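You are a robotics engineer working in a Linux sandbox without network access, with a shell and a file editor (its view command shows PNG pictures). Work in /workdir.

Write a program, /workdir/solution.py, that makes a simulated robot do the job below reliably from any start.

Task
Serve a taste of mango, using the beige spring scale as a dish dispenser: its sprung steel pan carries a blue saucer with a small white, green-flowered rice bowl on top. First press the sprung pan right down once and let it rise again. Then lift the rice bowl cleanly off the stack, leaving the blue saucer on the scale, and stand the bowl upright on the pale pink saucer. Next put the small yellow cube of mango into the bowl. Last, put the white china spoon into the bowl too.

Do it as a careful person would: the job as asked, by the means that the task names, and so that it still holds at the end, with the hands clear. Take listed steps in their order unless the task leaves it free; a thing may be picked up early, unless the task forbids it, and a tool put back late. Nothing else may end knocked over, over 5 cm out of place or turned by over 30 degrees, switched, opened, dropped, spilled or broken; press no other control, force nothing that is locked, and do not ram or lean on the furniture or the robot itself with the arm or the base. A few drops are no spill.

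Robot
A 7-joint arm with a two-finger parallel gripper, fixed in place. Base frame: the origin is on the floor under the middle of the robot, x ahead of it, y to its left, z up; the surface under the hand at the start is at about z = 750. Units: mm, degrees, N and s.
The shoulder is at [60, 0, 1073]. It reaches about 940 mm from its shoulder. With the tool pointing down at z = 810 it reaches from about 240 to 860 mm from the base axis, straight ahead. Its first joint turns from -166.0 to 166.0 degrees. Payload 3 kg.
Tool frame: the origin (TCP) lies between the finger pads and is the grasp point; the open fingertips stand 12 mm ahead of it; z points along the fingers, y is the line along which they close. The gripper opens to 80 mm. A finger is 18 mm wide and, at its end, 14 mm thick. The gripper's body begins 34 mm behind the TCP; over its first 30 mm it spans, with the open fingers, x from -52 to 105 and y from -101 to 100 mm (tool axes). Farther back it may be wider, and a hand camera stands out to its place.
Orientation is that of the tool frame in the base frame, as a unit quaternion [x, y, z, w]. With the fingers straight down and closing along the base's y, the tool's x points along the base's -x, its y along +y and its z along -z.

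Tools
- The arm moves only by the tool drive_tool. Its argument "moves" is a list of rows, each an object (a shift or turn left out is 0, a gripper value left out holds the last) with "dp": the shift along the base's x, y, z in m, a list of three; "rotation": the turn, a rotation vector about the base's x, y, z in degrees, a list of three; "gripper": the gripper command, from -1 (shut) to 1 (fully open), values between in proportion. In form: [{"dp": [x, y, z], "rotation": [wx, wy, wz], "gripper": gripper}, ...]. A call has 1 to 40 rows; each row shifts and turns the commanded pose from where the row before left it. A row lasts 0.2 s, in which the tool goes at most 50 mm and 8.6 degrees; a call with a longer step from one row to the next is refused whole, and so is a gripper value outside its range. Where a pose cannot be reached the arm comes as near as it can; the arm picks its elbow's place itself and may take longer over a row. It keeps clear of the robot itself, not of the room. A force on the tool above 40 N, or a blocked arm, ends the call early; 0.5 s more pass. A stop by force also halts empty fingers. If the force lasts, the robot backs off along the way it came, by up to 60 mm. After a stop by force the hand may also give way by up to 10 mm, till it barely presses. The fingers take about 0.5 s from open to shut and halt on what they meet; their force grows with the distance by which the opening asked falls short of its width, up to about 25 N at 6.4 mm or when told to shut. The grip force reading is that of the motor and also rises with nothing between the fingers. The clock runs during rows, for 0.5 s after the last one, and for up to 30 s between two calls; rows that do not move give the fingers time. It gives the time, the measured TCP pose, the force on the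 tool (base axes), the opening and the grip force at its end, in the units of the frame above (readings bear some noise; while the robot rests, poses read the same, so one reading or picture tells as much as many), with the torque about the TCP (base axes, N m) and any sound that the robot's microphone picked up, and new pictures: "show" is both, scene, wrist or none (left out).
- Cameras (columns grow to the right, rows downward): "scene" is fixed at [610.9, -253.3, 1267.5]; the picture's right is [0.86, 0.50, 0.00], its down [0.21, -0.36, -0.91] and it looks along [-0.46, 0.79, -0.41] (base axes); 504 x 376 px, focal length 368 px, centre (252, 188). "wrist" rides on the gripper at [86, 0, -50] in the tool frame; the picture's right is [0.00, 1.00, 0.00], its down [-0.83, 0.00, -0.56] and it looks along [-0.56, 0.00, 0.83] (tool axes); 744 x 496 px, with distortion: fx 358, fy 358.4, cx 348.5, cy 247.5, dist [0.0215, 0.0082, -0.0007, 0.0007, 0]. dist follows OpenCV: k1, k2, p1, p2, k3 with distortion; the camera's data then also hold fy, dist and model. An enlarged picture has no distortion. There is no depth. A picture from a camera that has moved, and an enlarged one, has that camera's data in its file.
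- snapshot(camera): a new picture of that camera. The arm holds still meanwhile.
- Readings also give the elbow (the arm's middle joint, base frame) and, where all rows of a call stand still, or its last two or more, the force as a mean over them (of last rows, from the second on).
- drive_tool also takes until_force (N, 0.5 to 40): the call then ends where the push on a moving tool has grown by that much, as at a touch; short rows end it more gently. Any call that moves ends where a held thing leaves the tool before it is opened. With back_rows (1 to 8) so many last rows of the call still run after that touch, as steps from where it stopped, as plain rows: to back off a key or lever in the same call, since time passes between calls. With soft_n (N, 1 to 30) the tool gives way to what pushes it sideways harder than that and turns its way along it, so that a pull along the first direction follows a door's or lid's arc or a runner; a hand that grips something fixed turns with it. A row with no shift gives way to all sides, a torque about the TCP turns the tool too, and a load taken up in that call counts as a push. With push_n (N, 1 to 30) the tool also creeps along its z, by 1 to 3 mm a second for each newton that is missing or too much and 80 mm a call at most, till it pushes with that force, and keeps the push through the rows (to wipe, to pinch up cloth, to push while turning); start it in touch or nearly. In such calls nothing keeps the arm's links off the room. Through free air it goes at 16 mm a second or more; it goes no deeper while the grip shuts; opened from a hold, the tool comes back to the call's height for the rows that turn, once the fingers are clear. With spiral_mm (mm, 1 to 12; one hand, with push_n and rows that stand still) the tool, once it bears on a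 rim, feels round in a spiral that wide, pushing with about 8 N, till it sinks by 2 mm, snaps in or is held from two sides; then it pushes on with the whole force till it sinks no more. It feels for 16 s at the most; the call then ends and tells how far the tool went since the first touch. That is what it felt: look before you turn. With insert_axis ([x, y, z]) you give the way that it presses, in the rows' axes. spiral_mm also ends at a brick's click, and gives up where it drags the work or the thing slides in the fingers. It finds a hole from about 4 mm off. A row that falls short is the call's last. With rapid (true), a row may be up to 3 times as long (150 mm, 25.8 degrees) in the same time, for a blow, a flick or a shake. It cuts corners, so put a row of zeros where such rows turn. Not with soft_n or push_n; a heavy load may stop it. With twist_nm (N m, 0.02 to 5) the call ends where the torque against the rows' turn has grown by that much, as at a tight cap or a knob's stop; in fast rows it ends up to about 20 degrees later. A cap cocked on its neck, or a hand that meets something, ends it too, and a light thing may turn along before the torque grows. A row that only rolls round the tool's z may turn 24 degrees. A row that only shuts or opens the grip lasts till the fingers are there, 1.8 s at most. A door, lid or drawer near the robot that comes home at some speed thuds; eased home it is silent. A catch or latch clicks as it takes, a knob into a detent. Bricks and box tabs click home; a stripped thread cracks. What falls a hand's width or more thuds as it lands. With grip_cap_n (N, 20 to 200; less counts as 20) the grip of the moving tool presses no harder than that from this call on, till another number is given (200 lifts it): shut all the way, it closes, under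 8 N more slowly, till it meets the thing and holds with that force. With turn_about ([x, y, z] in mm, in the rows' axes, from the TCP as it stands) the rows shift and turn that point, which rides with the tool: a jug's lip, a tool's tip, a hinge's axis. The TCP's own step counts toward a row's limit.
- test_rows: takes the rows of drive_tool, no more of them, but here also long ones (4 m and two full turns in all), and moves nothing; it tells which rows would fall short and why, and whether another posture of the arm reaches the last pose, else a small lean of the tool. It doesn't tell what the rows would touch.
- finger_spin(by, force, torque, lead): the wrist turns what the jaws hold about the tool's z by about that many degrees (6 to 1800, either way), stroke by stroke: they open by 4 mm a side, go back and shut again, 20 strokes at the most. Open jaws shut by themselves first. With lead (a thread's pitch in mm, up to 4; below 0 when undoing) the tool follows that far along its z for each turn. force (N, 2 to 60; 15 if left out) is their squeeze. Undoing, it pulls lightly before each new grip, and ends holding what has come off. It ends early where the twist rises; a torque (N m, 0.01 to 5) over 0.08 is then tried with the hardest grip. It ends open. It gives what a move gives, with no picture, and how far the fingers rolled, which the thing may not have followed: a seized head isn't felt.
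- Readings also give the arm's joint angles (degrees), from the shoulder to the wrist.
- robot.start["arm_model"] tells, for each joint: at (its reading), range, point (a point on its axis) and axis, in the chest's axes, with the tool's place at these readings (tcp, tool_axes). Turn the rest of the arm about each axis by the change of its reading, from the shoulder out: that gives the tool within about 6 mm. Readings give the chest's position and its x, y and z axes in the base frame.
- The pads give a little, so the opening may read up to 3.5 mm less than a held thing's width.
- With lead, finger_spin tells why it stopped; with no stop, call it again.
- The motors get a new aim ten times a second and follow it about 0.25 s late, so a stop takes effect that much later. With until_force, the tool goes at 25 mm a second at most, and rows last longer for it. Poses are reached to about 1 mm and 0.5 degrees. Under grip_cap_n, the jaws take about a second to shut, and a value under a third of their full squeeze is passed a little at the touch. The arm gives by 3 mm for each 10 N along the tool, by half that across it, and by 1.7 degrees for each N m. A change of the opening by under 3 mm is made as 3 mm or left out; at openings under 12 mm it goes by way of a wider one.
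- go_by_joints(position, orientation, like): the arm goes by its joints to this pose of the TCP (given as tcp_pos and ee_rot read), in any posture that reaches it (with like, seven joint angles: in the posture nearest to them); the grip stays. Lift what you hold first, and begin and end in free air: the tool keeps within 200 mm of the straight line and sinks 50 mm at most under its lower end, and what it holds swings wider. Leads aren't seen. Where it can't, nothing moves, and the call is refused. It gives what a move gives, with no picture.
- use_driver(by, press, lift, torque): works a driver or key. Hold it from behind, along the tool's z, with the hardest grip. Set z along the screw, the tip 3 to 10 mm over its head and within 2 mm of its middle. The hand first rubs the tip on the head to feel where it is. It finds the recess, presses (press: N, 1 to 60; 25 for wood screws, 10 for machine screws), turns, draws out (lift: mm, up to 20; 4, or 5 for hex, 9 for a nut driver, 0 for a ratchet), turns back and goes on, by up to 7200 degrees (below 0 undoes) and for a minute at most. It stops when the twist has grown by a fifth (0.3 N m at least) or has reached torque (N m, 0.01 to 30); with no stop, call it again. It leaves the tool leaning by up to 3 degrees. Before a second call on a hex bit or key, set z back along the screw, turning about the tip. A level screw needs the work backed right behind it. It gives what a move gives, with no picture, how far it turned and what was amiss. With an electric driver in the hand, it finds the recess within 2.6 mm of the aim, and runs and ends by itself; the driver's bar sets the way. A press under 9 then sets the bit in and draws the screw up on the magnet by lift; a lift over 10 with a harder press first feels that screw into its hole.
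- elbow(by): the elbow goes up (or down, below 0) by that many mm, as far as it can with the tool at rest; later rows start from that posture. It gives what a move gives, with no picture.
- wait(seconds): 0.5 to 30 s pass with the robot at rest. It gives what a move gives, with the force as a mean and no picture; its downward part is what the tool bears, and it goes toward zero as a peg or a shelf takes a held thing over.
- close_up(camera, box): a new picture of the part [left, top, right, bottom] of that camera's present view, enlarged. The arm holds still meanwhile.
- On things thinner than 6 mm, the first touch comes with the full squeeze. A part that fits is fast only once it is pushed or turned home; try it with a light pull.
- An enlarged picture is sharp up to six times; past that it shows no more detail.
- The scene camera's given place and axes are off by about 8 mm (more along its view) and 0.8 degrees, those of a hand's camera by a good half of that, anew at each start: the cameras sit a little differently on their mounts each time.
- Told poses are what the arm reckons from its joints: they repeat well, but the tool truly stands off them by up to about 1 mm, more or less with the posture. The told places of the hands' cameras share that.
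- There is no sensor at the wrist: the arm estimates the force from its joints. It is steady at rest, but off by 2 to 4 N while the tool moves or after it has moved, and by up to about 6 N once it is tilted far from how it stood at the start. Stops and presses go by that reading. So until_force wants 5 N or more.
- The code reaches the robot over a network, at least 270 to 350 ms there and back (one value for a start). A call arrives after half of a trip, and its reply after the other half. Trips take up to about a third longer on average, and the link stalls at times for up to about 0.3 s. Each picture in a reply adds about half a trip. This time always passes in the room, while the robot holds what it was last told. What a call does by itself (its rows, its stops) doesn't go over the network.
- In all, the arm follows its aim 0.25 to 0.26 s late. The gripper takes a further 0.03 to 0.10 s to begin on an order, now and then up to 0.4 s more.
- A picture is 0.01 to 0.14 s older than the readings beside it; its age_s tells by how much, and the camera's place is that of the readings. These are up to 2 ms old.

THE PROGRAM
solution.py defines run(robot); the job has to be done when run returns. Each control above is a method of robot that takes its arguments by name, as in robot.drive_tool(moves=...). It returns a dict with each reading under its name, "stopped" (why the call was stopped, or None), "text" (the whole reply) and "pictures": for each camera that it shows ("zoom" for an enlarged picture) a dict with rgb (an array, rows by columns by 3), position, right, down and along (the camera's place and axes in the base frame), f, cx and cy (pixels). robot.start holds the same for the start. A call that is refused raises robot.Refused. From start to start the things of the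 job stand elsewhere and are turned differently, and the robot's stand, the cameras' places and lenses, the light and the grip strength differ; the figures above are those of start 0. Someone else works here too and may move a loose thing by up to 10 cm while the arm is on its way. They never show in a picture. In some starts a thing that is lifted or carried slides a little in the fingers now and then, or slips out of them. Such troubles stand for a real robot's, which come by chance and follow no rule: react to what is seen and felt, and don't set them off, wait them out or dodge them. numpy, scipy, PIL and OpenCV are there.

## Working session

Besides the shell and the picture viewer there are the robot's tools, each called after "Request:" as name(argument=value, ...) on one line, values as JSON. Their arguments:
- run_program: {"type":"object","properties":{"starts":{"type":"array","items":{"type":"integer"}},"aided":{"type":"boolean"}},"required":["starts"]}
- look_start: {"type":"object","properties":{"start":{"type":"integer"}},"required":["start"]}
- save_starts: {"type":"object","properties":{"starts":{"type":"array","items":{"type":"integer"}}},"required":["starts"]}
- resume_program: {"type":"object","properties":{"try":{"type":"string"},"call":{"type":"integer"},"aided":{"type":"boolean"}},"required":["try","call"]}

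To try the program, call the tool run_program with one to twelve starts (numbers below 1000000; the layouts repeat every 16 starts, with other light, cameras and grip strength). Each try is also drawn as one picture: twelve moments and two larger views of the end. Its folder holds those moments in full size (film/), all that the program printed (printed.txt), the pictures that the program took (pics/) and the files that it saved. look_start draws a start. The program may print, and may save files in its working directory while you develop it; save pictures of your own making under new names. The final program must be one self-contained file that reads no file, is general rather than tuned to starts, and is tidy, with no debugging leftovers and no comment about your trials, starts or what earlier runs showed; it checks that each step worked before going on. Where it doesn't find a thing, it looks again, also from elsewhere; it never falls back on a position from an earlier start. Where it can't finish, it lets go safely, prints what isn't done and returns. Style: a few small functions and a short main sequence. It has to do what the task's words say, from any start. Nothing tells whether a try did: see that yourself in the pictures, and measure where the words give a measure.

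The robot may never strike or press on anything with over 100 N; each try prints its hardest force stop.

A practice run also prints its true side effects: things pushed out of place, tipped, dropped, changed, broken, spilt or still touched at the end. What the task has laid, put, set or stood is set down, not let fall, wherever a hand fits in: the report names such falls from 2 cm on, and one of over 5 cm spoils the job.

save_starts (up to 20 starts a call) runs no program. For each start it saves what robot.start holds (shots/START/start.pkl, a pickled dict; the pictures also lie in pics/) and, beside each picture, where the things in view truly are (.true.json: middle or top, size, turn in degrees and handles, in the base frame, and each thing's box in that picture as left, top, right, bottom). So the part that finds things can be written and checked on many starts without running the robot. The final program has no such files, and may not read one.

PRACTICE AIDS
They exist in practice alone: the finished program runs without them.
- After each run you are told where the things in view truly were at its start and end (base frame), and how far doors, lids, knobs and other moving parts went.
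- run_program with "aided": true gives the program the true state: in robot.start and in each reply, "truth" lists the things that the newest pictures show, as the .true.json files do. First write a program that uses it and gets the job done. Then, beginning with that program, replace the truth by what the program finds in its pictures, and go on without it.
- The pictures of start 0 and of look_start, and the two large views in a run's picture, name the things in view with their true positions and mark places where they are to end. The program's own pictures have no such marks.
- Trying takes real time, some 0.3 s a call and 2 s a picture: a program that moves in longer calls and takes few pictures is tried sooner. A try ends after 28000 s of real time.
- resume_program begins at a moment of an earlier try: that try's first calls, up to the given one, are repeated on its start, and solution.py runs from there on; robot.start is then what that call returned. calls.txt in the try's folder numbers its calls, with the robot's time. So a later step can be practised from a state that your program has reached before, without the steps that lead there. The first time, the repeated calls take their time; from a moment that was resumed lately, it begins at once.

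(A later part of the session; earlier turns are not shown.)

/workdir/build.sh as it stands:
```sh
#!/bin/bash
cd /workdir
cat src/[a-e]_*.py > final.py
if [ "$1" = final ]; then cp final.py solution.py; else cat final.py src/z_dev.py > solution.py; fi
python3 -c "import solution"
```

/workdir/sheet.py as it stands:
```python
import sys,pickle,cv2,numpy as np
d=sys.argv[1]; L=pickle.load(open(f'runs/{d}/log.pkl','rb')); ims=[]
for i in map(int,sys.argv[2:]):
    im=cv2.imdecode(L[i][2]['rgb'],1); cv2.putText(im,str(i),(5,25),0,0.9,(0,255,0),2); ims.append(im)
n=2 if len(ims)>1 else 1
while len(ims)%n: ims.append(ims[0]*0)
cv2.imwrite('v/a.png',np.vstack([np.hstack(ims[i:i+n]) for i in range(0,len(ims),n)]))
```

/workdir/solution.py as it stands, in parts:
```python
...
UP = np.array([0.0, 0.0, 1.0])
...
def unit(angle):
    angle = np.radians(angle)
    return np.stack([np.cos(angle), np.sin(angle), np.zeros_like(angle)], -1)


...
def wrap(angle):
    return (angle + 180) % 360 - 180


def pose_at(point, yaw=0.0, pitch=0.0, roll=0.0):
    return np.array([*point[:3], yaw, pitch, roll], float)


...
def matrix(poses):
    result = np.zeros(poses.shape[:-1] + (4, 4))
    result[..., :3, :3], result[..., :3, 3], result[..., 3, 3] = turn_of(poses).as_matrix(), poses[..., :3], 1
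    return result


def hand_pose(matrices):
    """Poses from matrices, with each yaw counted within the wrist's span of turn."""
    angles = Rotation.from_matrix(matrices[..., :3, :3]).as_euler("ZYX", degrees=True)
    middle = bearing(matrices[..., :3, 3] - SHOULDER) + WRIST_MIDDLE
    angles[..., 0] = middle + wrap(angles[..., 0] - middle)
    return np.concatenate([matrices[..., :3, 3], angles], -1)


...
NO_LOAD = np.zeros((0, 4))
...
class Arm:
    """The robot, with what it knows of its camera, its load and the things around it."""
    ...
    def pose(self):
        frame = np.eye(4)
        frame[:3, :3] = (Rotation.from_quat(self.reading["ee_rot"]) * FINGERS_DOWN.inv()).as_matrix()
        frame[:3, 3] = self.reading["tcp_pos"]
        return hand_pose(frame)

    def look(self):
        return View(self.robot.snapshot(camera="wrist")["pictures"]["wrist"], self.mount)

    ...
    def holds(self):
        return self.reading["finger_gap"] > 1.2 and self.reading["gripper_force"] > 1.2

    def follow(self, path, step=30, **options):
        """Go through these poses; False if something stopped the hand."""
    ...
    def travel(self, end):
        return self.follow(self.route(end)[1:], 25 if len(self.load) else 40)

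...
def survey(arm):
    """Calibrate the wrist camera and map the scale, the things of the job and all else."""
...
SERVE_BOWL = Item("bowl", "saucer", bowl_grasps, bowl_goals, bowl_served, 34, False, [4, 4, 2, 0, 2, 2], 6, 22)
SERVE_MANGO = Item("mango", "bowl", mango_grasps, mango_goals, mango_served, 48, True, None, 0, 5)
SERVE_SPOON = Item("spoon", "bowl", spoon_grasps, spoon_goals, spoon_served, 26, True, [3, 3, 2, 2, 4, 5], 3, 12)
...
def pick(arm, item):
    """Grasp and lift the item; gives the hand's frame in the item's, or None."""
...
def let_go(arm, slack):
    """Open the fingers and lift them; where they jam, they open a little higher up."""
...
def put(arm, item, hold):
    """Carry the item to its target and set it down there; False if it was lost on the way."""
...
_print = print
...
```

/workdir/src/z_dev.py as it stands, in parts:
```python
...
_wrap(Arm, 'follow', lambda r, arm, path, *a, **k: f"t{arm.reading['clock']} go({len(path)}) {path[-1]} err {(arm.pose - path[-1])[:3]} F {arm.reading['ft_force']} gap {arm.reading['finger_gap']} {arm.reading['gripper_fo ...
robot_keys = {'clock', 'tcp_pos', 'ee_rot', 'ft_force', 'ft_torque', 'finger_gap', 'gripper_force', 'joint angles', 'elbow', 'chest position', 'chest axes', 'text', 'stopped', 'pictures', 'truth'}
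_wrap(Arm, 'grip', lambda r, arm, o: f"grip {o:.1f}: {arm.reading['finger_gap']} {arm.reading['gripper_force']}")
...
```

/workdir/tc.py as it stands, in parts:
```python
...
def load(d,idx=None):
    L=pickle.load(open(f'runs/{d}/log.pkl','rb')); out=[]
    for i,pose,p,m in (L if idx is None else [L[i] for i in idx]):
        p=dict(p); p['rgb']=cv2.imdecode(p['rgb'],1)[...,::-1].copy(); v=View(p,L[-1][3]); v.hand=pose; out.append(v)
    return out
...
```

```bash
cd /workdir; cat > lg.sh <<'E'
#!/bin/bash
# lg.sh run pattern nlines
awk "/$2/{f=1} f" runs/$1/out.txt | sed -E 's/ err \[[^]]*\]//; s/ q \[[^]]*\]//; s/ +/ /g; s/stopped in row/STOP/; s/the force on the tool changed by as much as was asked.*/touch/' | cut -c1-${4:-190} | head -${3:-40}
E
chmod +x lg.sh; ./lg.sh 010_start12 "is_served mango" 62; echo; ./lg.sh 010_start0 "pick spoon" 30
```

```text
== is_served mango: True
grip 26.0: 26.0 0.1
choose [174.3 780.7 768.8 114.2 -10. -20. ] gap [18.4]
t178.2 go(8) [155.9 759. 838.2 114.2 -10. -20. ] F [-0.2, 0.1, 0.9] gap 26.0 0.2 joints allow a turn about the tool's z of=[170.0, -210.0]
look #12
 search spoon: [193. 741.2 750. 294.1] 0.73; [311.2 870.2 750. 291.6] 0.34
choose [175. 781.4 768.8 114.1 -10. -20. ] gap [18.]
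== line_up spoon: True
t181.6 go(1) [156.6 759.7 838.2 114.1 -10. -20. ] F [0.3, -0.3, 0.9] gap 26.0 0.1 joints allow a turn about the tool's z of=[170.0, -210.0]
t185.8 go(1) [175. 781.4 768.8 114.1 -10. -20. ] F [-1.3, -0.6, 2.4] gap 26.0 0.1 STOP 15: touch
grip 0.0: 7.1 23.5
t190.2 go(1) [156.6 759.7 838.2 114.1 -10. -20. ] F [-0.4, 0.5, -1.3] gap 6.9 23.0 joints allow a turn about the tool's z of=[170.0, -210.0]
== pick spoon: True
choose [473.3 231.1 821.8 108.1 -29.9 -20.4] gap [19.8]
t200.9 go(8) [473.3 231.1 896.8 108.1 -29.9 -20.4] F [0.3, -0.5, 1.4] gap 6.9 22.8 joints allow a turn about the tool's z of=[270.0, -180.0]
look #13
 search bowl: [479.8 211.8 754. 0. ] 0.27; [492.4 294.1 754. 0. ] 0.15
t208.1 go(5) [ 506.5 238.8 1190. 69.2 15. 0. ] F [-0.7, -1.9, -1.5] gap 6.9 22.9 joints allow a turn about the tool's z of=[150.0, -210.0]
look #14
t212.2 go(5) [ 287.3 384.5 1190. 27.2 10. 0. ] F [-0.6, -0.5, -1.4] gap 6.9 23.0 joints allow a turn about the tool's z of=[80.0, -300.0]
look #15
t217.7 go(5) [ 259.7 563. 1190. 142.2 15. 0. ] F [-0.3, -0.6, -0.9] gap 6.9 22.8 joints allow a turn about the tool's z of=[230.0, -140.0]
look #16
t222.1 go(5) [ 27. 559.4 1190. 47.2 15. 0. ] F [-0.7, -1.3, -0.8] gap 6.9 23.5 joints allow a turn about the tool's z of=[80.0, -240.0]
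look #17
 search bowl: 
 search bowl: [382.8 601. 951. 0. ] 0.16; [398.1 586.2 951. 0. ] 0.15
 search bowl: [401. 619.4 951. 0. ] 0.15; [382.5 602.8 951. 0. ] 0.13
 search bowl: 
 search bowl: [855.7 258. 750. 0. ] 0.51; [480.5 210. 750. 0. ] 0.35
 search bowl: [482. 209. 750. 0.] 0.68; [793.6 671.4 750. 0. ] 0.26
 search bowl: [-167.4 834.8 750. 0. ] 0.23; [ 56.6 335.8 750. 0. ] 0.22
 search bowl: [-240.8 673.6 750. 0. ] 0.29; [-255.6 694.3 750. 0. ] 0.27
== located bowl [482. 209. 750. 0. 0. 0.]
choose [496. 226.4 817.8 48.1 -29.9 -20.4] gap [19.8]
t236.8 go(5) [496. 226.4 892.8 48.1 -29.9 -20.4] F [0.0, 0.4, 2.0] gap 6.9 22.7 joints allow a turn about the tool's z of=[70.0, -300.0]
look #18
 search bowl: [484.2 216.8 750. 0. ] 0.20; [564.1 240.5 750. 0. ] 0.12
held [-1.2 -0.5 3.1 -2.2 5.7 4.4] 0.4422847520476854
choose [503.1 225.2 811.2 37.9 -24.4 -15.6] gap [17.2]
t240.2 go(5) [503.1 225.2 886.2 37.9 -24.4 -15.6] F [0.3, 1.1, 2.7] gap 6.9 22.8 joints allow a turn about the tool's z of=[60.0, -270.0]
look #19
 search bowl: [484.1 215.6 750. 0. ] 0.22; [610.4 258.3 750. 0. ] 0.22
held [ -8.3 0. 3.7 -2.3 -0.9 -10.8] 0.5219391053654159
choose [504.2 233.3 808.4 53.3 -24.5 -26.8] gap [8.5]
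t243.7 go(5) [504.2 233.3 883.4 53.3 -24.5 -26.8] F [-0.9, 0.5, 2.0] gap 6.9 22.9 joints allow a turn about the tool's z of=[60.0, -280.0]
look #20
 search bowl: [483.5 216.6 750. 0. ] 0.22; [588.4 243.7 750. 0. ] 0.15
held [ 0.6 0.3 0.9 -0.3 -1. -0.1] 0.451164623282114
choose [503.1 232.7 808.3 53.6 -25.5 -27. ] gap [7.9]
== line_up bowl: True
t246.2 go(1) [503.1 232.7 883.3 53.6 -25.5 -27. ] F [0.5, 0.2, 1.6] gap 6.9 23.2 joints allow a turn about the tool's z of=[80.0, -280.0]
t250.0 go(1) [503.1 232.7 822.3 53.6 -25.5 -27. ] F [0.0, -0.6, 3.5] gap 6.9 22.6 STOP 13: touch
t252.0 go(1) [503.1 232.7 883.3 53.6 -25.5 -27. ] F [-0.2, -0.7, 0.9] gap 6.9 23.1 joints allow a turn about the tool's z of=[60.0, -280.0]
choose [503.1 232.7 808.3 53.6 -25.5 -27. ] gap [7.9]
t254.0 go(5) [503.1 232.7 883.3 53.6 -25.5 -27. ] F [-0.9, -0.8, 0.6] gap 6.9 23.3 joints allow a turn about the tool's z of=[60.0, -280.0]
look #21
 search bowl: [487. 216.4 750. 0. ] 0.19; [571.3 237.7 750. 0. ] 0.17
t261.6 go(5) [ 506.5 238.8 1190. 69.2 15. 0. ] F [-0.5, -1.6, -1.4] gap 6.9 22.9 joints allow a turn about the tool's z of=[150.0, -220.0]
look #22
t265.7 go(5) [ 287.3 384.5 1190. 27.2 10. 0. ] F [0.8, -2.0, -1.6] gap 6.9 23.4 joints allow a turn about the tool's z of=[80.0, -300.0]
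look #23

== pick spoon: True
choose [390.7 306.3 813.9 60. -10.5 -0.1] gap [20.9]
t181.3 go(8) [390.7 306.3 888.9 60. -10.5 -0.1] F [0.3, -0.8, -0.2] gap 7.3 25.2 joints allow a turn about the tool's z of=[140.0, -180.0]
look #13
 search bowl: [377.2 285.4 754. 0. ] 0.53; [436.7 375.2 754. 0. ] 0.20
held [ 4.4 6.1 3.9 1. -23.6 1.4] 0.5352140902849802
choose [380.4 288.6 819.2 58.4 -34.1 2. ] gap [24.8]
t185.1 go(5) [380.4 288.6 894.2 58.4 -34.1 2. ] F [1.6, -0.9, -0.2] gap 7.3 25.3 joints allow a turn about the tool's z of=[240.0, -80.0]
look #14
 search bowl: [377.1 285.8 754. 0. ] 0.31; [414.4 360.6 754. 0. ] 0.12
t191.1 go(5) [ 489.6 271.8 1190. 73. 15. 0. ] F [0.8, 0.6, 0.6] gap 7.3 25.3 joints allow a turn about the tool's z of=[150.0, -170.0]
look #15
t195.1 go(5) [ 261.2 402.7 1190. 31. 10. 0. ] F [-0.2, 0.3, -0.7] gap 7.3 24.4 joints allow a turn about the tool's z of=[110.0, -230.0]
look #16
t200.9 go(5) [ 221.8 579. 1190. 146. 15. 0. ] F [0.6, -0.2, 0.4] gap 7.3 25.4 joints allow a turn about the tool's z of=[180.0, -160.0]
look #17
t204.9 go(5) [ -10.1 559.9 1190. 51. 15. 0. ] F [0.1, 0.0, -0.9] gap 7.3 24.6 joints allow a turn about the tool's z of=[70.0, -300.0]
look #18
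 search bowl: 
 search bowl: [344.2 632.3 951. 0. ] 0.18; [361.3 619.4 951. 0. ] 0.17
 search bowl: [318.7 651.1 951. 0. ] 0.15; [335.7 643.7 951. 0. ] 0.15
 search bowl: 
 search bowl: [376.4 285. 750. 0. ] 0.58; [819.2 294.7 750. 0. ] 0.53
 search bowl: [378.7 284.2 750. 0. ] 0.72; [354.5 285.6 750. 0. ] 0.29
 search bowl: [ 71.5 742.8 750. 0. ] 0.24; [167.9 922.4 750. 0. ] 0.23
 search bowl: [-263.2 685.2 750. 0. ] 0.29; [147. 713.2 750. 0. ] 0.25
== located bowl [378.7 284.2 750. 0. 0. 0. ]
choose [382.6 286.8 815.2 46.4 -34.1 2. ] gap [20.9]
t219.3 go(5) [382.6 286.8 890.2 46.4 -34.1 2. ] F [0.0, 0.8, 0.3] gap 7.3 25.2 joints allow a turn about the tool's z of=[180.0, -200.0]
look #19
```

```bash
cd /workdir; sed -i "s/'pictures', 'truth'}/'pictures', 'truth', \"joints allow a turn about the tool's z of\"}/" src/z_dev.py; sed -i "s/s\/ +\/ \/g;/s\/ +\/ \/g; s\/joints allow.*\/\/;/" lg.sh; grep -v "search" runs/010_start12/out.txt | grep -B6 -A6 "line_up bowl: False" | cut -c1-260; grep -n "held" runs/010_start{7,1,0}/out.txt | cut -c1-120; python3 - <<'E'
from tc import *
ims=[]
for d,i in (('010_start12',13),('010_start12',19),('010_start0',13),('010_start0',14)):
    v=load(d,[i])[0]; ims.append(v.rgb.astype(np.uint8)[...,::-1])
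cv2.imwrite('v/a.png',np.vstack([np.hstack(ims[:2]),np.hstack(ims[2:])]))
E
```

```text
look #24
t272.5 go(5) [  27.   559.4 1190.    47.2   15.     0. ] err [ 0.2 -0.2  0.4] F [-1.1, -1.7, -0.3] gap 0.0 18.0 q [-36 -13 119  90  20  96  34]  joints allow a turn about the tool's z of=[90.0, -240.0]
look #25
== located bowl [482.1 209.2 750.    0.    0.    0. ]
choose [503.2 233.  808.3  53.6 -25.5 -27. ] gap [7.9]
t287.5 go(5) [503.2 233.  883.3  53.6 -25.5 -27. ] err [-0.7  0.1 -0.2] F [0.2, 0.2, 1.3] gap 0.0 17.9 q [ -58   54   83  146 -117   57   58]  joints allow a turn about the tool's z of=[80.0, -280.0]
== line_up bowl: False
== put spoon: False
grip 26.0: 26.0 0.1
t294.3 go(5) [ 506.5  238.8 1190.    69.2   15.     0. ] err [-0.9  0.2  0.1] F [0.6, -1.4, -2.1] gap 26.0 0.1 q [-46  44 107  99 -44 110  -8]  joints allow a turn about the tool's z of=[150.0, -220.0]
look #26
t297.5 go(5) [ 287.3  384.5 1190.    27.2   10.     0. ] err [ 0.3 -0.1 -0.2] F [-0.6, -1.6, -0.4] gap 26.0 0.0 q [-50  34 123 115 -20  92  53]  joints allow a turn about the tool's z of=[80.0, -300.0]
look #27
runs/010_start7/out.txt:70:held [ 8.4  9.4 -3.7  0.  -1.7  1.1] 0.17150507608456533
runs/010_start7/out.txt:132:held [-3.9 -0.4  2.9 -0.1 -9.6 -1.1] 0.6006205864960615
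runs/010_start7/out.txt:137:held [  1.    3.    2.6  -0.2 -10.1  -0.2] 0.6577170885662893
runs/010_start1/out.txt:70:held [ 0.6  2.3 -2.3  0.   1.3  0.7] 0.5634702020167108
runs/010_start1/out.txt:131:held [-0.6  1.5  0.8  0.6  1.2  5.4] 0.5737643066686504
runs/010_start0/out.txt:70:held [12.8  9.2 -4.8  0.  -1.2  0.4] 0.124072656716781
runs/010_start0/out.txt:132:held [  4.4   6.1   3.9   1.  -23.6   1.4] 0.5352140902849802
runs/010_start0/out.txt:158:held [ 2.1  5.1 -3.3 -0.3 -0.7 -9.1] 0.2320325251877888
runs/010_start0/out.txt:163:held [ 0.7 -1.2  5.2  0.7 -7.6  4.3] 0.32796190679204124
runs/010_start0/out.txt:194:held [ 2.4  1.1  3.9  0.1 -8.7  1.7] 0.2210681900638953
runs/010_start0/out.txt:199:held [ -1.6   1.2  -1.7   2.1 -16.2  -2.4] 0.44227972496425444
runs/010_start0/out.txt:204:held [  2.2  -3.1  -0.8  -8.2  -1.5 -18.6] 0.39949709473044515
runs/010_start0/out.txt:209:held [ 3.5  6.3  1.2  0.7 -0.1  8.5] 0.4713970575154081
runs/010_start0/out.txt:214:held [-4.1  0.3  0.   3.4  2.1  0.3] 0.16897809167128278
runs/010_start0/out.txt:245:held [-4.4  5.6 -0.2  2.3 -1.4  6.3] 0.25817606349510946
```

View /workdir/v/a.png

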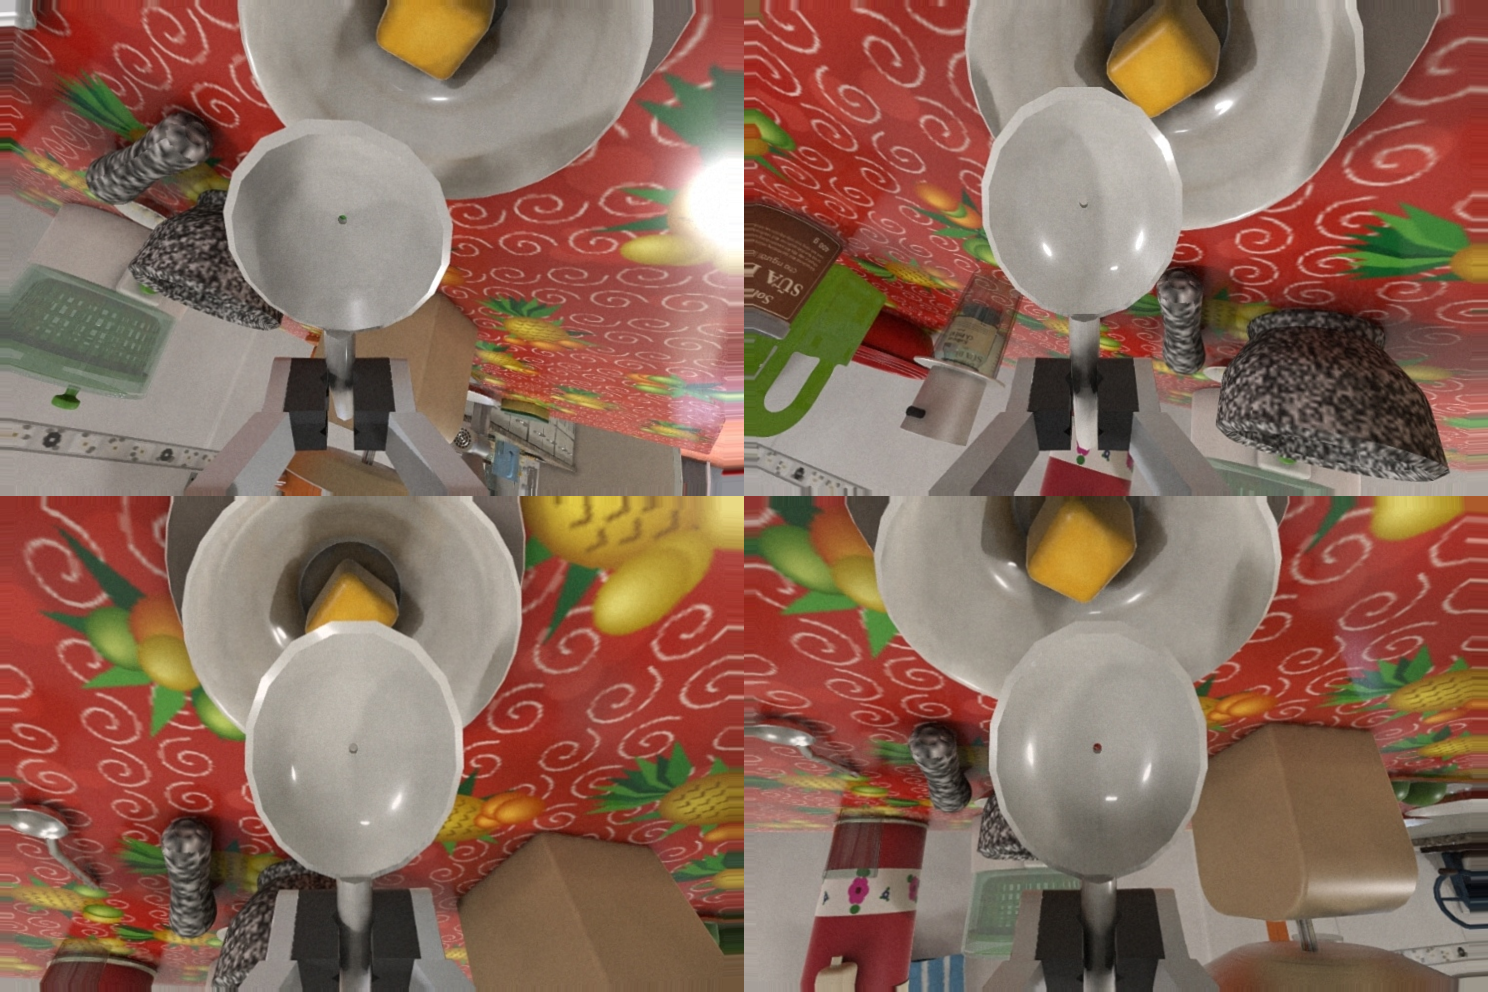

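```bash
cd /workdir; grep -v "search" runs/010_start12/out.txt | grep -A8 "^t261.6" | cut -c1-330; cat runs/010_start12/printed.txt | head; sed -n 100,125p runs/010_start12/calls.txt | cut -c1-220; ls runs/010_start12/pics | head -5; python3 sheet.py 010_start12 22 23 24 25
```

```text
t261.6 go(5) [ 506.5  238.8 1190.    69.2   15.     0. ] err [ 0.1  0.3 -0.5] F [-0.5, -1.6, -1.4] gap 6.9 22.9 q [-50  35 104 100 -37 104 -13]  joints allow a turn about the tool's z of=[150.0, -220.0]
look #22
t265.7 go(5) [ 287.3  384.5 1190.    27.2   10.     0. ] err [0.8 0.1 0.6] F [0.8, -2.0, -1.6] gap 6.9 23.4 q [-58  28 127 116 -15  90  48]  joints allow a turn about the tool's z of=[80.0, -300.0]
look #23
t268.2 go(5) [ 259.7  563.  1190.   142.2   15.     0. ] err [  21.9 -136.9    0.4] F [2.2, -1.4, -0.1] gap 0.0 18.0 q [-45  19 117 107 -13  93  21] stopped in row 5: the held thing left the tool; the commanded pose is now the measured one joints allow a turn about the tool's z of=[100.0, -270.0] heard=thud stopped in row 5=the 
look #24
t272.5 go(5) [  27.   559.4 1190.    47.2   15.     0. ] err [ 0.2 -0.2  0.4] F [-1.1, -1.7, -0.3] gap 0.0 18.0 q [-36 -13 119  90  20  96  34]  joints allow a turn about the tool's z of=[90.0, -240.0]
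look #25
== located bowl [482.1 209.2 750.    0.    0.    0. ]
Stopped, as the spoon could not be set down. Not done: put the spoon into the bowl.
['== located bowl [482. 209. 750.   0.   0.   0.]', '== located bowl [482.1 209.2 750.    0.    0.    0. ]', '== line_up bowl: False', '== put spoon: False', '== located spoon [254.9 401.7 750.  217.1   0.    0. ]', '== located bowl [482.1 209.3 750.    0.    0.    0. ]', '== located bowl [482.3 209.4 750.    0.    0.    0. ]', '== located bowl [482.3 209.1 750.    0.    0.    0. ]']
100 252.5 s test_rows
101 254.0 s drive_tool
102 254.3 s snapshot
103 261.6 s drive_tool
104 262.0 s snapshot
105 265.7 s drive_tool
106 266.1 s snapshot
107 268.2 s drive_tool
108 268.6 s snapshot
109 272.5 s drive_tool
110 272.9 s snapshot
111 278.8 s test_rows
112 287.5 s drive_tool
113 289.1 s drive_tool
114 294.3 s drive_tool
115 294.6 s snapshot
116 297.5 s drive_tool
117 297.8 s snapshot
118 302.8 s drive_tool
119 303.2 s snapshot
120 307.3 s drive_tool
121 307.7 s snapshot
122 313.5 s test_rows
123 318.2 s drive_tool
124 318.5 s snapshot
125 320.4 s test_rows
000_scene.json
000_scene.png
000_wrist.json
000_wrist.png
003_wrist.json
```

View /workdir/v/a.png

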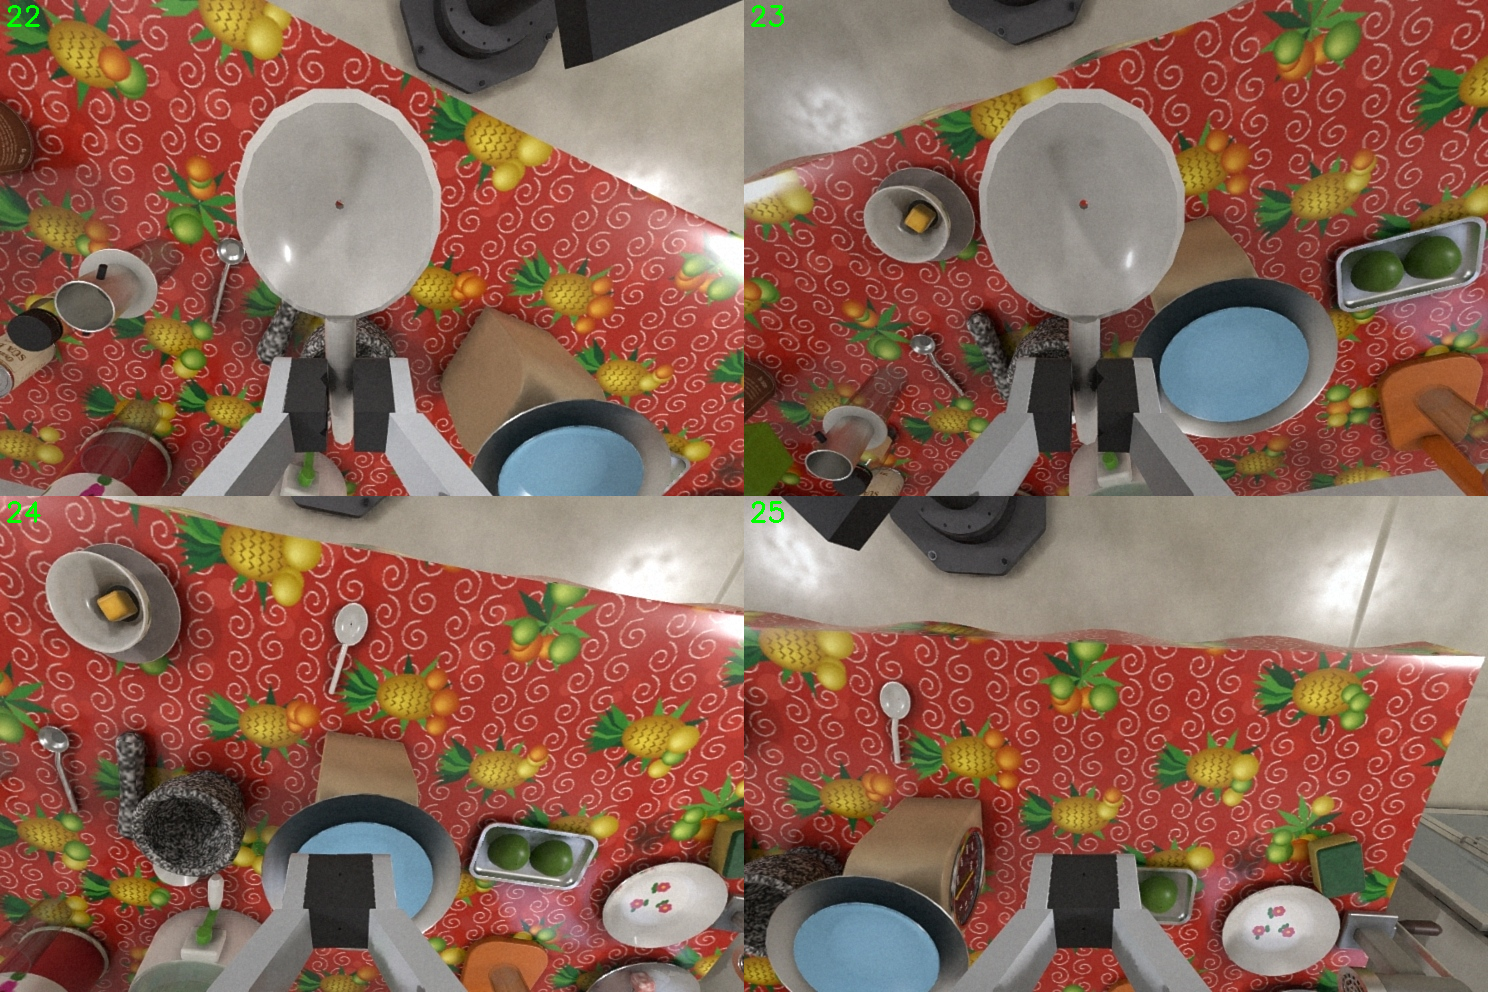

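```bash
cd /workdir; cat > exp_slip.py <<'E'

KEY = {"bowl": "rice bowl", "mango": "mango", "spoon": "china"}
def rel(arm, name):
    r = arm.robot.snapshot(camera="wrist"); T = r["truth"]; T = T["things"] if isinstance(T, dict) else T
    t = [t for t in T if KEY[name] in t["name"]]
    if not t: return np.zeros(5)
    t = t[0]; p = np.linalg.solve(matrix(arm.pose), [*t["centre"], 1])[:3]
    return np.r_[p, wrap(t["yaw"] - arm.pose[3]), t["tilt"]]
def _run(robot):
    arm = Arm(robot); survey(arm)
    for item in (SERVE_BOWL, SERVE_MANGO, SERVE_SPOON):
        try:
            hold = pick(arm, item)
        except Unfinished as e:
            _print(item.name, e); continue
        if hold is None: _print(item.name, 'no hold'); continue
        last = rel(arm, item.name); line = f"{item.name} nominal {np.linalg.solve(hold, [0,0,dict(bowl=28,mango=12,spoon=7)[item.name],1])[:3] if item is not SERVE_SPOON else np.linalg.solve(hold, [-36,0,7,1])[:3]} {last} g{arm.reading['finger_gap']}"
        a = arm.pose.copy(); s = arm.places["stack"]
        a[:3] = s[:3] - 270 * unit(45) + (105 if item is SERVE_BOWL else 70) * UP; a = hand_pose(matrix(a)); t0 = arm.reading['clock']
        for k in range(9):
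            end = a + pose_at((k % 2 * 2 - 1) * 60 * unit(135))
            ok = arm.travel(end) if k == 0 else arm.follow([end], 15)
            now = rel(arm, item.name)
            if abs(now - last).max() > 2.1 or not ok:
                line += f" | k{k} t{arm.reading['clock'] - t0:.0f} {now} g{arm.reading['finger_gap']} f{arm.reading['gripper_force']} {(arm.reading['stopped'] or '')[:45]}"; last = now; arm.look()
            if not arm.holds(): break
        _print(line)
        if arm.holds():
            if item is SERVE_BOWL: put(arm, item, hold)
            else:
                hover, goal = arm.taken_at; arm.travel(hover); arm.follow([goal], 4, until_force=6); let_go(arm, 15)
        arm.load = NO_LOAD
E
./build.sh; cat exp_slip.py >> solution.py
```

```text
(no output)
```

Request:
run_program(starts=[12,2,3,4,5,6], aided=true)

```text
start 12: the program ran to its end; ended at 212 s after 99 calls; force stops 0; side effects: none; picture: runs/011_start12/film.png
truly, at the start (base frame, mm): spring scale pan middle [389.0, 601.0, 951.0], slid to 2.2 (shut 0.0, open 22.0); green-flowered rice bowl middle [389.0, 601.0, 979.0], turned -135.0 degrees; melamine saucer middle [478.0, 216.0, 761.0], turned -106.0 degrees; mango piece middle [301.0, 658.0, 762.0], turned 146.0 degrees; china spoon middle [179.0, 771.0, 757.0], turned -65.0 degrees; melamine saucer middle [389.0, 601.0, 958.0], turned -135.0 degrees
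truly, at the end (base frame, mm): spring scale pan middle [389.0, 601.0, 952.0], slid to 0.6 (shut 0.0, open 22.0); green-flowered rice bowl middle [472.0, 216.0, 782.0], turned -132.0 degrees; melamine saucer middle [478.0, 216.0, 761.0], turned -106.0 degrees; mango piece middle [301.0, 659.0, 762.0], turned 169.0 degrees; china spoon middle [100.0, 815.0, 757.0], turned -66.0 degrees; orange half middle [253.0, 864.0, 771.0], turned -135.0 degrees; small steel tray middle [226.0, 891.0, 757.0], turned -135.0 degrees; orange half middle [199.0, 918.0, 771.0], turned -135.0 degrees; spring scale middle [389.0, 601.0, 833.0], turned -135.0 degrees; flowered plate middle [88.0, 1114.0, 761.0], turned -135.0 degrees; drinking glass middle [396.0, 1117.0, 819.0], turned -135.0 degrees
truly, parts that move: spring scale pan slides from 0 (shut) to 22 (open) mm: 2.2 at the start, 0.6 to 2.7 on the way, 0.6 at the end; spring scale needle turns from 0 (shut) to 360 (open) degrees: 35.2 at the start, 10 to 35.2 on the way, 10 at the end; salad spinner crank turns from 0 (shut) to 360 (open) degrees: 0 at the start, 0 to 0 on the way, 0 at the end
bowl nominal [ -0.4 -41.8 -28.1] [  0.9 -41.  -29.  179.8   1. ] g2.9
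mango nominal [  0.7   0.2 -12.4] [  -0.3    0.3  -12.1 -179.8    1. ] g26.2 | k1 t10 [ -0.5   0.4 -11.9 180.    0. ] g26.2 f5.3  | k4 t20 [  -0.2   -0.6  -12.5 -179.8    1. ] g26.2 f5.3  | k5 t24 [ -0.3   0.  -11.7 179.7   1. ] g26.2 f5.1  | k7 t30 [   0.1   -0.5  -11.5 -179.8    1. ] g26.2 f5.6  | k8 t34 [ -0.3  -0.1 -11.8 179.9   1. ] g26.2 f5.0 
spoon no hold
['== pick spoon: False']

start 2: the program ran to its end; ended at 208 s after 100 calls; force stops 0; side effects: none; picture: runs/011_start2/film.png
truly, at the start (base frame, mm): spring scale pan middle [318.0, 601.0, 951.0], slid to 2.2 (shut 0.0, open 22.0); green-flowered rice bowl middle [318.0, 601.0, 979.0], turned -135.0 degrees; melamine saucer middle [252.0, 309.0, 761.0], turned 69.0 degrees; mango piece middle [173.0, 651.0, 762.0], turned 54.0 degrees; china spoon middle [28.0, 529.0, 757.0], turned -9.0 degrees; melamine saucer middle [318.0, 601.0, 958.0], turned -135.0 degrees
truly, at the end (base frame, mm): spring scale pan middle [318.0, 601.0, 952.0], slid to 0.6 (shut 0.0, open 22.0); green-flowered rice bowl middle [253.0, 308.0, 782.0], turned -132.0 degrees; melamine saucer middle [252.0, 309.0, 761.0], turned 69.0 degrees; mango piece middle [170.0, 651.0, 762.0], turned 30.0 degrees; china spoon middle [16.0, 532.0, 757.0], turned -10.0 degrees; melamine saucer middle [318.0, 601.0, 960.0], turned -135.0 degrees; spring scale middle [318.0, 601.0, 833.0], turned -135.0 degrees; small steel tray middle [156.0, 891.0, 757.0], turned -135.0 degrees
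truly, parts that move: spring scale pan slides from 0 (shut) to 22 (open) mm: 2.2 at the start, 0.6 to 2.2 on the way, 0.6 at the end; spring scale needle turns from 0 (shut) to 360 (open) degrees: 35.2 at the start, 35.2 to 35.2 on the way, 35.2 at the end; salad spinner crank turns from 0 (shut) to 360 (open) degrees: 0 at the start, 0 to 0 on the way, 0 at the end
bowl nominal [ -0.5  42.1 -28.2] [ -4.6  41.7 -28.2 179.7   1. ] g2.8
mango nominal [ 4.9  0.5 -8.6] [  7.4  -0.2  -7.1 179.9   0. ] g26.4 | k3 t15 [   6.6    0.3   -7.4 -179.6    0. ] g26.4 f7.0  | k4 t19 [  6.4  -0.8  -7.4 179.9   0. ] g26.4 f6.4  | k6 t26 [   6.    0.   -8. -180.    0.] g26.4 f5.8  | k7 t30 [  5.5   0.1  -7.5 179.9   0. ] g26.4 f6.7 
spoon no hold
['== pick spoon: False']

start 3: the program ran to its end; ended at 204 s after 98 calls; force stops 0; side effects: china spoon was let fall 2 cm into its place; picture: runs/011_start3/film.png
truly, at the start (base frame, mm): spring scale pan middle [424.0, 636.0, 951.0], slid to 2.2 (shut 0.0, open 22.0); green-flowered rice bowl middle [424.0, 636.0, 979.0], turned -135.0 degrees; melamine saucer middle [436.0, 330.0, 761.0], turned -112.0 degrees; mango piece middle [244.0, 675.0, 762.0], turned 85.0 degrees; china spoon middle [193.0, 528.0, 757.0], turned -174.0 degrees; melamine saucer middle [424.0, 636.0, 958.0], turned -135.0 degrees
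truly, at the end (base frame, mm): spring scale pan middle [424.0, 636.0, 952.0], slid to 0.6 (shut 0.0, open 22.0); green-flowered rice bowl middle [431.0, 337.0, 782.0], turned -133.0 degrees; melamine saucer middle [436.0, 330.0, 761.0], turned -112.0 degrees; mango piece middle [245.0, 676.0, 762.0], turned 85.0 degrees; china spoon middle [207.0, 530.0, 757.0], turned -173.0 degrees; melamine saucer middle [424.0, 636.0, 960.0], turned -135.0 degrees; spring scale middle [424.0, 636.0, 833.0], turned -135.0 degrees; orange half middle [288.0, 899.0, 771.0], turned -135.0 degrees; small steel tray middle [262.0, 926.0, 757.0], turned -135.0 degrees; stone mortar middle [636.0, 523.0, 798.0], turned -135.0 degrees; orange half middle [235.0, 953.0, 771.0], turned -135.0 degrees
truly, parts that move: spring scale pan slides from 0 (shut) to 22 (open) mm: 2.2 at the start, 0.6 to 2.2 on the way, 0.6 at the end; spring scale needle turns from 0 (shut) to 360 (open) degrees: 35.2 at the start, 35.2 to 35.2 on the way, 35.2 at the end; salad spinner crank turns from 0 (shut) to 360 (open) degrees: 0 at the start, 0 to 0 on the way, 0 at the end
bowl nominal [ -0.2  41.7 -28.6] [  -2.1   41.1  -42.3 -179.9    2. ] g2.6 | k5 t21 [ -2.4  40.8 -46.  179.1   2. ] g2.6 f20.3  | k8 t31 [  -1.8   39.6  -46.8 -180.     2. ] g2.6 f20.9 
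mango nominal [  0.3   0.5 -11.1] [  0.2   0.6 -10.8  89.6   0. ] g30.7
spoon no hold
['== pick spoon: False']

start 4: the program ran to its end; ended at 238 s after 118 calls; force stops 0; side effects: none; picture: runs/011_start4/film.png
truly, at the start (base frame, mm): spring scale pan middle [354.0, 566.0, 951.0], slid to 2.2 (shut 0.0, open 22.0); green-flowered rice bowl middle [354.0, 566.0, 979.0], turned -135.0 degrees; melamine saucer middle [441.0, 181.0, 761.0], turned -11.0 degrees; mango piece middle [59.0, 583.0, 762.0], turned -74.0 degrees; china spoon middle [163.0, 682.0, 757.0], turned 179.0 degrees; melamine saucer middle [354.0, 566.0, 958.0], turned -135.0 degrees
truly, at the end (base frame, mm): spring scale pan middle [354.0, 566.0, 952.0], slid to 0.6 (shut 0.0, open 22.0); green-flowered rice bowl middle [443.0, 182.0, 782.0], turned -132.0 degrees; melamine saucer middle [441.0, 181.0, 761.0], turned -11.0 degrees; mango piece middle [59.0, 583.0, 762.0], turned -74.0 degrees; china spoon middle [161.0, 681.0, 757.0], turned 179.0 degrees; melamine saucer middle [354.0, 566.0, 960.0], turned -135.0 degrees; orange half middle [218.0, 829.0, 771.0], turned -135.0 degrees; small steel tray middle [191.0, 856.0, 757.0], turned -135.0 degrees; orange half middle [164.0, 882.0, 771.0], turned -135.0 degrees; spring scale middle [354.0, 566.0, 833.0], turned -135.0 degrees; flowered plate middle [53.0, 1078.0, 761.0], turned -135.0 degrees; table sponge middle [-92.0, 1025.0, 766.0]; drinking glass middle [361.0, 1082.0, 819.0], turned -135.0 degrees
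truly, parts that move: spring scale pan slides from 0 (shut) to 22 (open) mm: 2.2 at the start, 0.6 to 2.2 on the way, 0.6 at the end; spring scale needle turns from 0 (shut) to 360 (open) degrees: 35.2 at the start, 35.2 to 35.2 on the way, 35.2 at the end; salad spinner crank turns from 0 (shut) to 360 (open) degrees: 0 at the start, 0 to 0 on the way, 0 at the end
bowl nominal [  0.4 -41.5 -27.2] [   1.9  -41.1  -27.2 -180.     1. ] g2.9 | k0 t6 [  1.5 -42.4 -27.1 179.9   1. ] g2.9 f44.6  | k6 t24 [   2.   -41.8  -27.3 -180.     1. ] g2.9 f43.8 
mango nominal [ -0.3   0.1 -10.2] [ -1.   -0.9 -10.  179.4   1. ] g25.9
spoon nominal [11.3  0.6 -4.2] [ 8.1  0.2 -4.   0.1  0. ] g7.2
[]

start 5: the program ran to its end; ended at 249 s after 120 calls; force stops 0; side effects: none; picture: runs/011_start5/film.png
truly, at the start (base frame, mm): spring scale pan middle [460.0, 601.0, 951.0], slid to 2.2 (shut 0.0, open 22.0); green-flowered rice bowl middle [460.0, 601.0, 979.0], turned -135.0 degrees; melamine saucer middle [513.0, 325.0, 761.0], turned 140.0 degrees; mango piece middle [296.0, 705.0, 762.0], turned 37.0 degrees; china spoon middle [276.0, 617.0, 757.0], turned -26.0 degrees; melamine saucer middle [460.0, 601.0, 958.0], turned -135.0 degrees
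truly, at the end (base frame, mm): spring scale pan middle [460.0, 601.0, 952.0], slid to 0.6 (shut 0.0, open 22.0); green-flowered rice bowl middle [516.0, 316.0, 782.0], turned -133.0 degrees; melamine saucer middle [513.0, 325.0, 761.0], turned 140.0 degrees; mango piece middle [298.0, 705.0, 762.0], turned 37.0 degrees; china spoon middle [276.0, 616.0, 757.0], turned -26.0 degrees; melamine saucer middle [459.0, 601.0, 960.0], turned -135.0 degrees; spring scale middle [460.0, 601.0, 833.0], turned -135.0 degrees; small steel tray middle [297.0, 891.0, 757.0], turned -135.0 degrees; stone mortar middle [672.0, 488.0, 798.0], turned -135.0 degrees
truly, parts that move: spring scale pan slides from 0 (shut) to 22 (open) mm: 2.2 at the start, 0.6 to 2.3 on the way, 0.6 at the end; spring scale needle turns from 0 (shut) to 360 (open) degrees: 35.2 at the start, 10 to 35.2 on the way, 10 at the end; salad spinner crank turns from 0 (shut) to 360 (open) degrees: 0 at the start, 0 to 0 on the way, 0 at the end
bowl nominal [ -0.4  41.8 -27.3] [  -1.6   40.2  -27.2 -179.9    0. ] g3.0 | k1 t9 [ -2.   39.9 -26.6 180.    0. ] g3.0 f24.9  | k2 t13 [  -1.6   40.2  -27.1 -180.     0. ] g3.0 f25.0  | k3 t16 [ -1.9  39.7 -27.7 180.    0. ] g3.0 f24.6 
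mango nominal [-3.3 -0.  -8.5] [-3.2 -0.8 -8.7 -0.2  0. ] g26.4
spoon nominal [ -2.9   0.7 -12.2] [ -3.3  -0.3 -11.9 179.7   1. ] g7.3
[]

start 6: the program ran to its end; ended at 248 s after 125 calls; force stops 0; side effects: none; picture: runs/011_start6/film.png
truly, at the start (base frame, mm): spring scale pan middle [424.0, 566.0, 951.0], slid to 2.2 (shut 0.0, open 22.0); green-flowered rice bowl middle [424.0, 566.0, 979.0], turned -135.0 degrees; melamine saucer middle [439.0, 196.0, 761.0], turned 161.0 degrees; mango piece middle [288.0, 582.0, 762.0], turned 54.0 degrees; china spoon middle [263.0, 373.0, 757.0], turned -8.0 degrees; melamine saucer middle [424.0, 566.0, 958.0], turned -135.0 degrees; spring scale needle middle [370.0, 602.0, 853.0], turned to 35.2 degrees (shut 0.0, open 360.0)
truly, at the end (base frame, mm): spring scale pan middle [424.0, 566.0, 952.0], slid to 0.6 (shut 0.0, open 22.0); green-flowered rice bowl middle [438.0, 197.0, 782.0], turned -132.0 degrees; melamine saucer middle [439.0, 196.0, 761.0], turned 161.0 degrees; mango piece middle [286.0, 581.0, 762.0], turned 42.0 degrees; china spoon middle [263.0, 372.0, 757.0], turned -8.0 degrees; melamine saucer middle [424.0, 566.0, 960.0], turned -135.0 degrees; spring scale middle [424.0, 566.0, 833.0], turned -135.0 degrees; spring scale needle middle [376.0, 608.0, 857.0], turned to 9.9 degrees (shut 0.0, open 360.0); stone mortar middle [636.0, 453.0, 798.0], turned -135.0 degrees
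truly, parts that move: spring scale pan slides from 0 (shut) to 22 (open) mm: 2.2 at the start, 0.6 to 3 on the way, 0.6 at the end; spring scale needle turns from 0 (shut) to 360 (open) degrees: 35.2 at the start, 9.9 to 48 on the way, 9.9 at the end; salad spinner crank turns from 0 (shut) to 360 (open) degrees: 0 at the start, 0 to 0 on the way, 0 at the end
bowl nominal [ -0.  -41.9 -28.6] [  2.  -40.7 -29.8 179.9   1. ] g3.0 | k0 t6 [   1.5  -41.6  -29.5 -180.     0. ] g3.0 f24.3  | k1 t9 [  1.2 -41.4 -29.5 180.    1. ] g3.0 f25.1  | k2 t13 [   1.7  -41.6  -28.7 -180.     1. ] g3.0 f25.3  | k3 t17 [  1.9 -41.4 -29.8 179.6   0. ] g3.0 f25.3  | k4 t21 [   2.2  -40.7  -29.5 -179.9    1. ] g3.0 f25.3  | k7 t32 [  1.9 -40.6 -30.  179.6   1. ] g3.0 f25.0  | k8 t35 [   2.1  -41.5  -28.8 -179.9    1. ] g3.0 f25.1 
mango nominal [  2.2  -0.1 -10.1] [ 0.4  0.5 -9.5 -0.2  0. ] g27.0
spoon nominal [-6.1  0.  -9.6] [  -6.5   -0.5   -9.  -179.4    1. ] g7.2 | k0 t2 [ -6.6  -0.4  -9.1 179.6   1. ] g7.2 f24.9  | k5 t20 [  -6.8   -0.2   -9.7 -179.8    1. ] g7.2 f24.7  | k6 t23 [ -7.    0.4  -9.2 179.7   1. ] g7.2 f25.1 
[]
```

```bash
cd /workdir; for s in 12 2 3; do echo "-- $s"; tail -14 runs/011_start$s/out.txt | sed -E 's/ q \[[^]]*\]//; s/ +/ /g' | cut -c1-250; done; ./lg.sh 011_start3 "choose" 12
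```

```text
-- 12
t188.2 go(1) [296.3 660.4 848.8 -11.4 -24.9 0.2] err [ 0. -0.7 -0.2] F [0.2, -0.8, 1.1] gap 41.4 0.1 
grip 26.0: 26.2 0.0
choose [174.8 781.7 768.8 113.9 0. -20. ] gap [11.]
t197.8 go(8) [151.4 771.3 839.3 113.9 0. -20. ] err [-0.7 0.2 0.5] F [0.5, 0.3, 0.0] gap 26.2 0.0 
look #13
 search spoon: [192.7 740.7 750. 294.4] 0.78; [197.9 727.4 750. 293.2] 0.33
choose [174.5 780.8 768.8 114.4 0. -20. ] gap [11.1]
== line_up spoon: True
t201.2 go(1) [151.2 770.1 839.3 114.4 0. -20. ] err [-0.6 0.2 0.7] F [1.6, -0.1, 0.7] gap 26.2 0.0 
t205.6 go(1) [174.5 780.8 768.8 114.4 0. -20. ] err [0.1 0.8 2.1] F [-0.3, -1.6, 2.2] gap 26.2 0.1 stopped in row 16: the force on the tool changed by as much as was asked; the commanded pose now lies on the r stopped in row 16=the force on the tool 
grip 0.0: 0.0 17.2
grip 26.0: 26.0 0.1
t211.4 go(1) [151.2 770.1 839.3 114.4 0. -20. ] err [ 0.4 -0.5 0.8] F [0.1, 0.0, 1.2] gap 26.0 0.1 
== pick spoon: False
-- 2
grip 26.0: 26.4 0.1
choose [ 20.2 531.8 765.5 170.4 10. 0. ] gap [52.7]
t194.3 go(5) [ 7.4 534. 839.4 170.4 10. 0. ] err [-0.1 0.6 -0.3] F [0.4, 0.5, -0.5] gap 26.4 0.0 
look #12
 search spoon: [ 63.4 524.6 750. 350.7] 0.82; [-56.3 621.3 750. 325.3] 0.22
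choose [ 19.9 531.7 765.5 170.7 10. 0. ] gap [52.7]
== line_up spoon: True
t197.4 go(1) [ 7.1 533.8 839.4 170.7 10. 0. ] err [ 0.8 0.1 -0.6] F [0.4, 0.8, -1.1] gap 26.4 0.0 
t201.3 go(1) [ 19.9 531.7 765.5 170.7 10. 0. ] err [0.2 0.7 0.2] F [0.8, 0.1, -0.7] gap 26.4 0.1 
grip 0.0: 7.4 18.9
t204.8 go(1) [ 7.1 533.8 839.4 170.7 10. 0. ] err [ 5.2 -0.8 -31.4] F [2.0, 0.3, -1.1] gap 0.0 13.9 stopped in row 6: the held thing left the tool; the commanded pose is now the measured one stopped in row 6=the held thing left the tool; the commande
grip 26.0: 26.0 0.0
t208.1 go(1) [ 7.1 533.8 839.4 170.7 10. 0. ] err [-0.2 -0.9 -0.1] F [1.6, 0.1, 0.2] gap 26.0 0.0 
== pick spoon: False
-- 3
grip 26.0: 25.7 0.1
choose [201.1 529.7 765.5 5.8 10. 0. ] gap [52.7]
t189.9 go(5) [214.1 531. 839.4 5.8 10. 0. ] err [ 0.3 -0.4 -0.2] F [0.5, -0.1, 1.0] gap 25.7 0.2 
look #10
 search spoon: [157.1 525.6 750. 185.7] 0.83; [135.3 523.7 750. 185.4] 0.31
choose [200.8 530. 765.5 5.7 10. -0. ] gap [52.7]
== line_up spoon: True
t193.1 go(1) [213.8 531.3 839.4 5.7 10. -0. ] err [ 0.5 0.1 -0.1] F [0.0, 0.0, 1.7] gap 25.7 0.1 
t197.1 go(1) [200.8 530. 765.5 5.7 10. -0. ] err [ 0.1 -0. 0.2] F [-0.2, 1.8, 3.0] gap 25.7 0.0 
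grip 0.0: 7.3 21.0
t200.9 go(1) [213.8 531.3 839.4 5.7 10. -0. ] err [ -4.4 -0.7 -26.7] F [-0.2, -0.6, 0.7] gap 0.0 16.5 stopped in row 7: the held thing left the tool; the commanded pose is now the measured one stopped in row 7=the held thing left the tool; the comman
grip 26.0: 26.1 0.0
t204.0 go(1) [213.8 531.3 839.4 5.7 10. -0. ] err [0.5 0.1 0.1] F [1.7, 0.0, 1.3] gap 26.1 0.0 
== pick spoon: False
choose [459.1 605.8 995. 48. 0. 15. ] gap [12.2]
t53.3 go(5) [ 459.1 605.8 1070. 48. 0. 15. ] F [0.6, -0.6, 1.5] gap 33.7 0.1 
look #5
 search bowl: [423.2 637.8 951. 0. ] 0.91; [420.3 610.4 951. 0. ] 0.23
choose [458.5 606. 995. 48. 0. 15. ] gap [12.4]
== line_up bowl: True
t55.8 go(1) [ 458.5 606. 1070. 48. 0. 15. ] F [0.5, -1.1, 1.0] gap 33.7 0.1 
t59.6 go(1) [458.5 606. 995. 48. 0. 15. ] F [0.6, -0.6, 1.5] gap 33.7 0.0 
grip 0.0: 2.6 21.2
t64.1 go(1) [ 458.5 606. 1070. 48. 0. 15. ] F [1.8, -0.3, -0.2] gap 2.6 21.0 
== pick bowl: True
t69.7 go(5) [275.3 404.2 855. 47.9 0.2 14.8] F [-0.2, 0.2, -0.7] gap 2.6 20.6 
```

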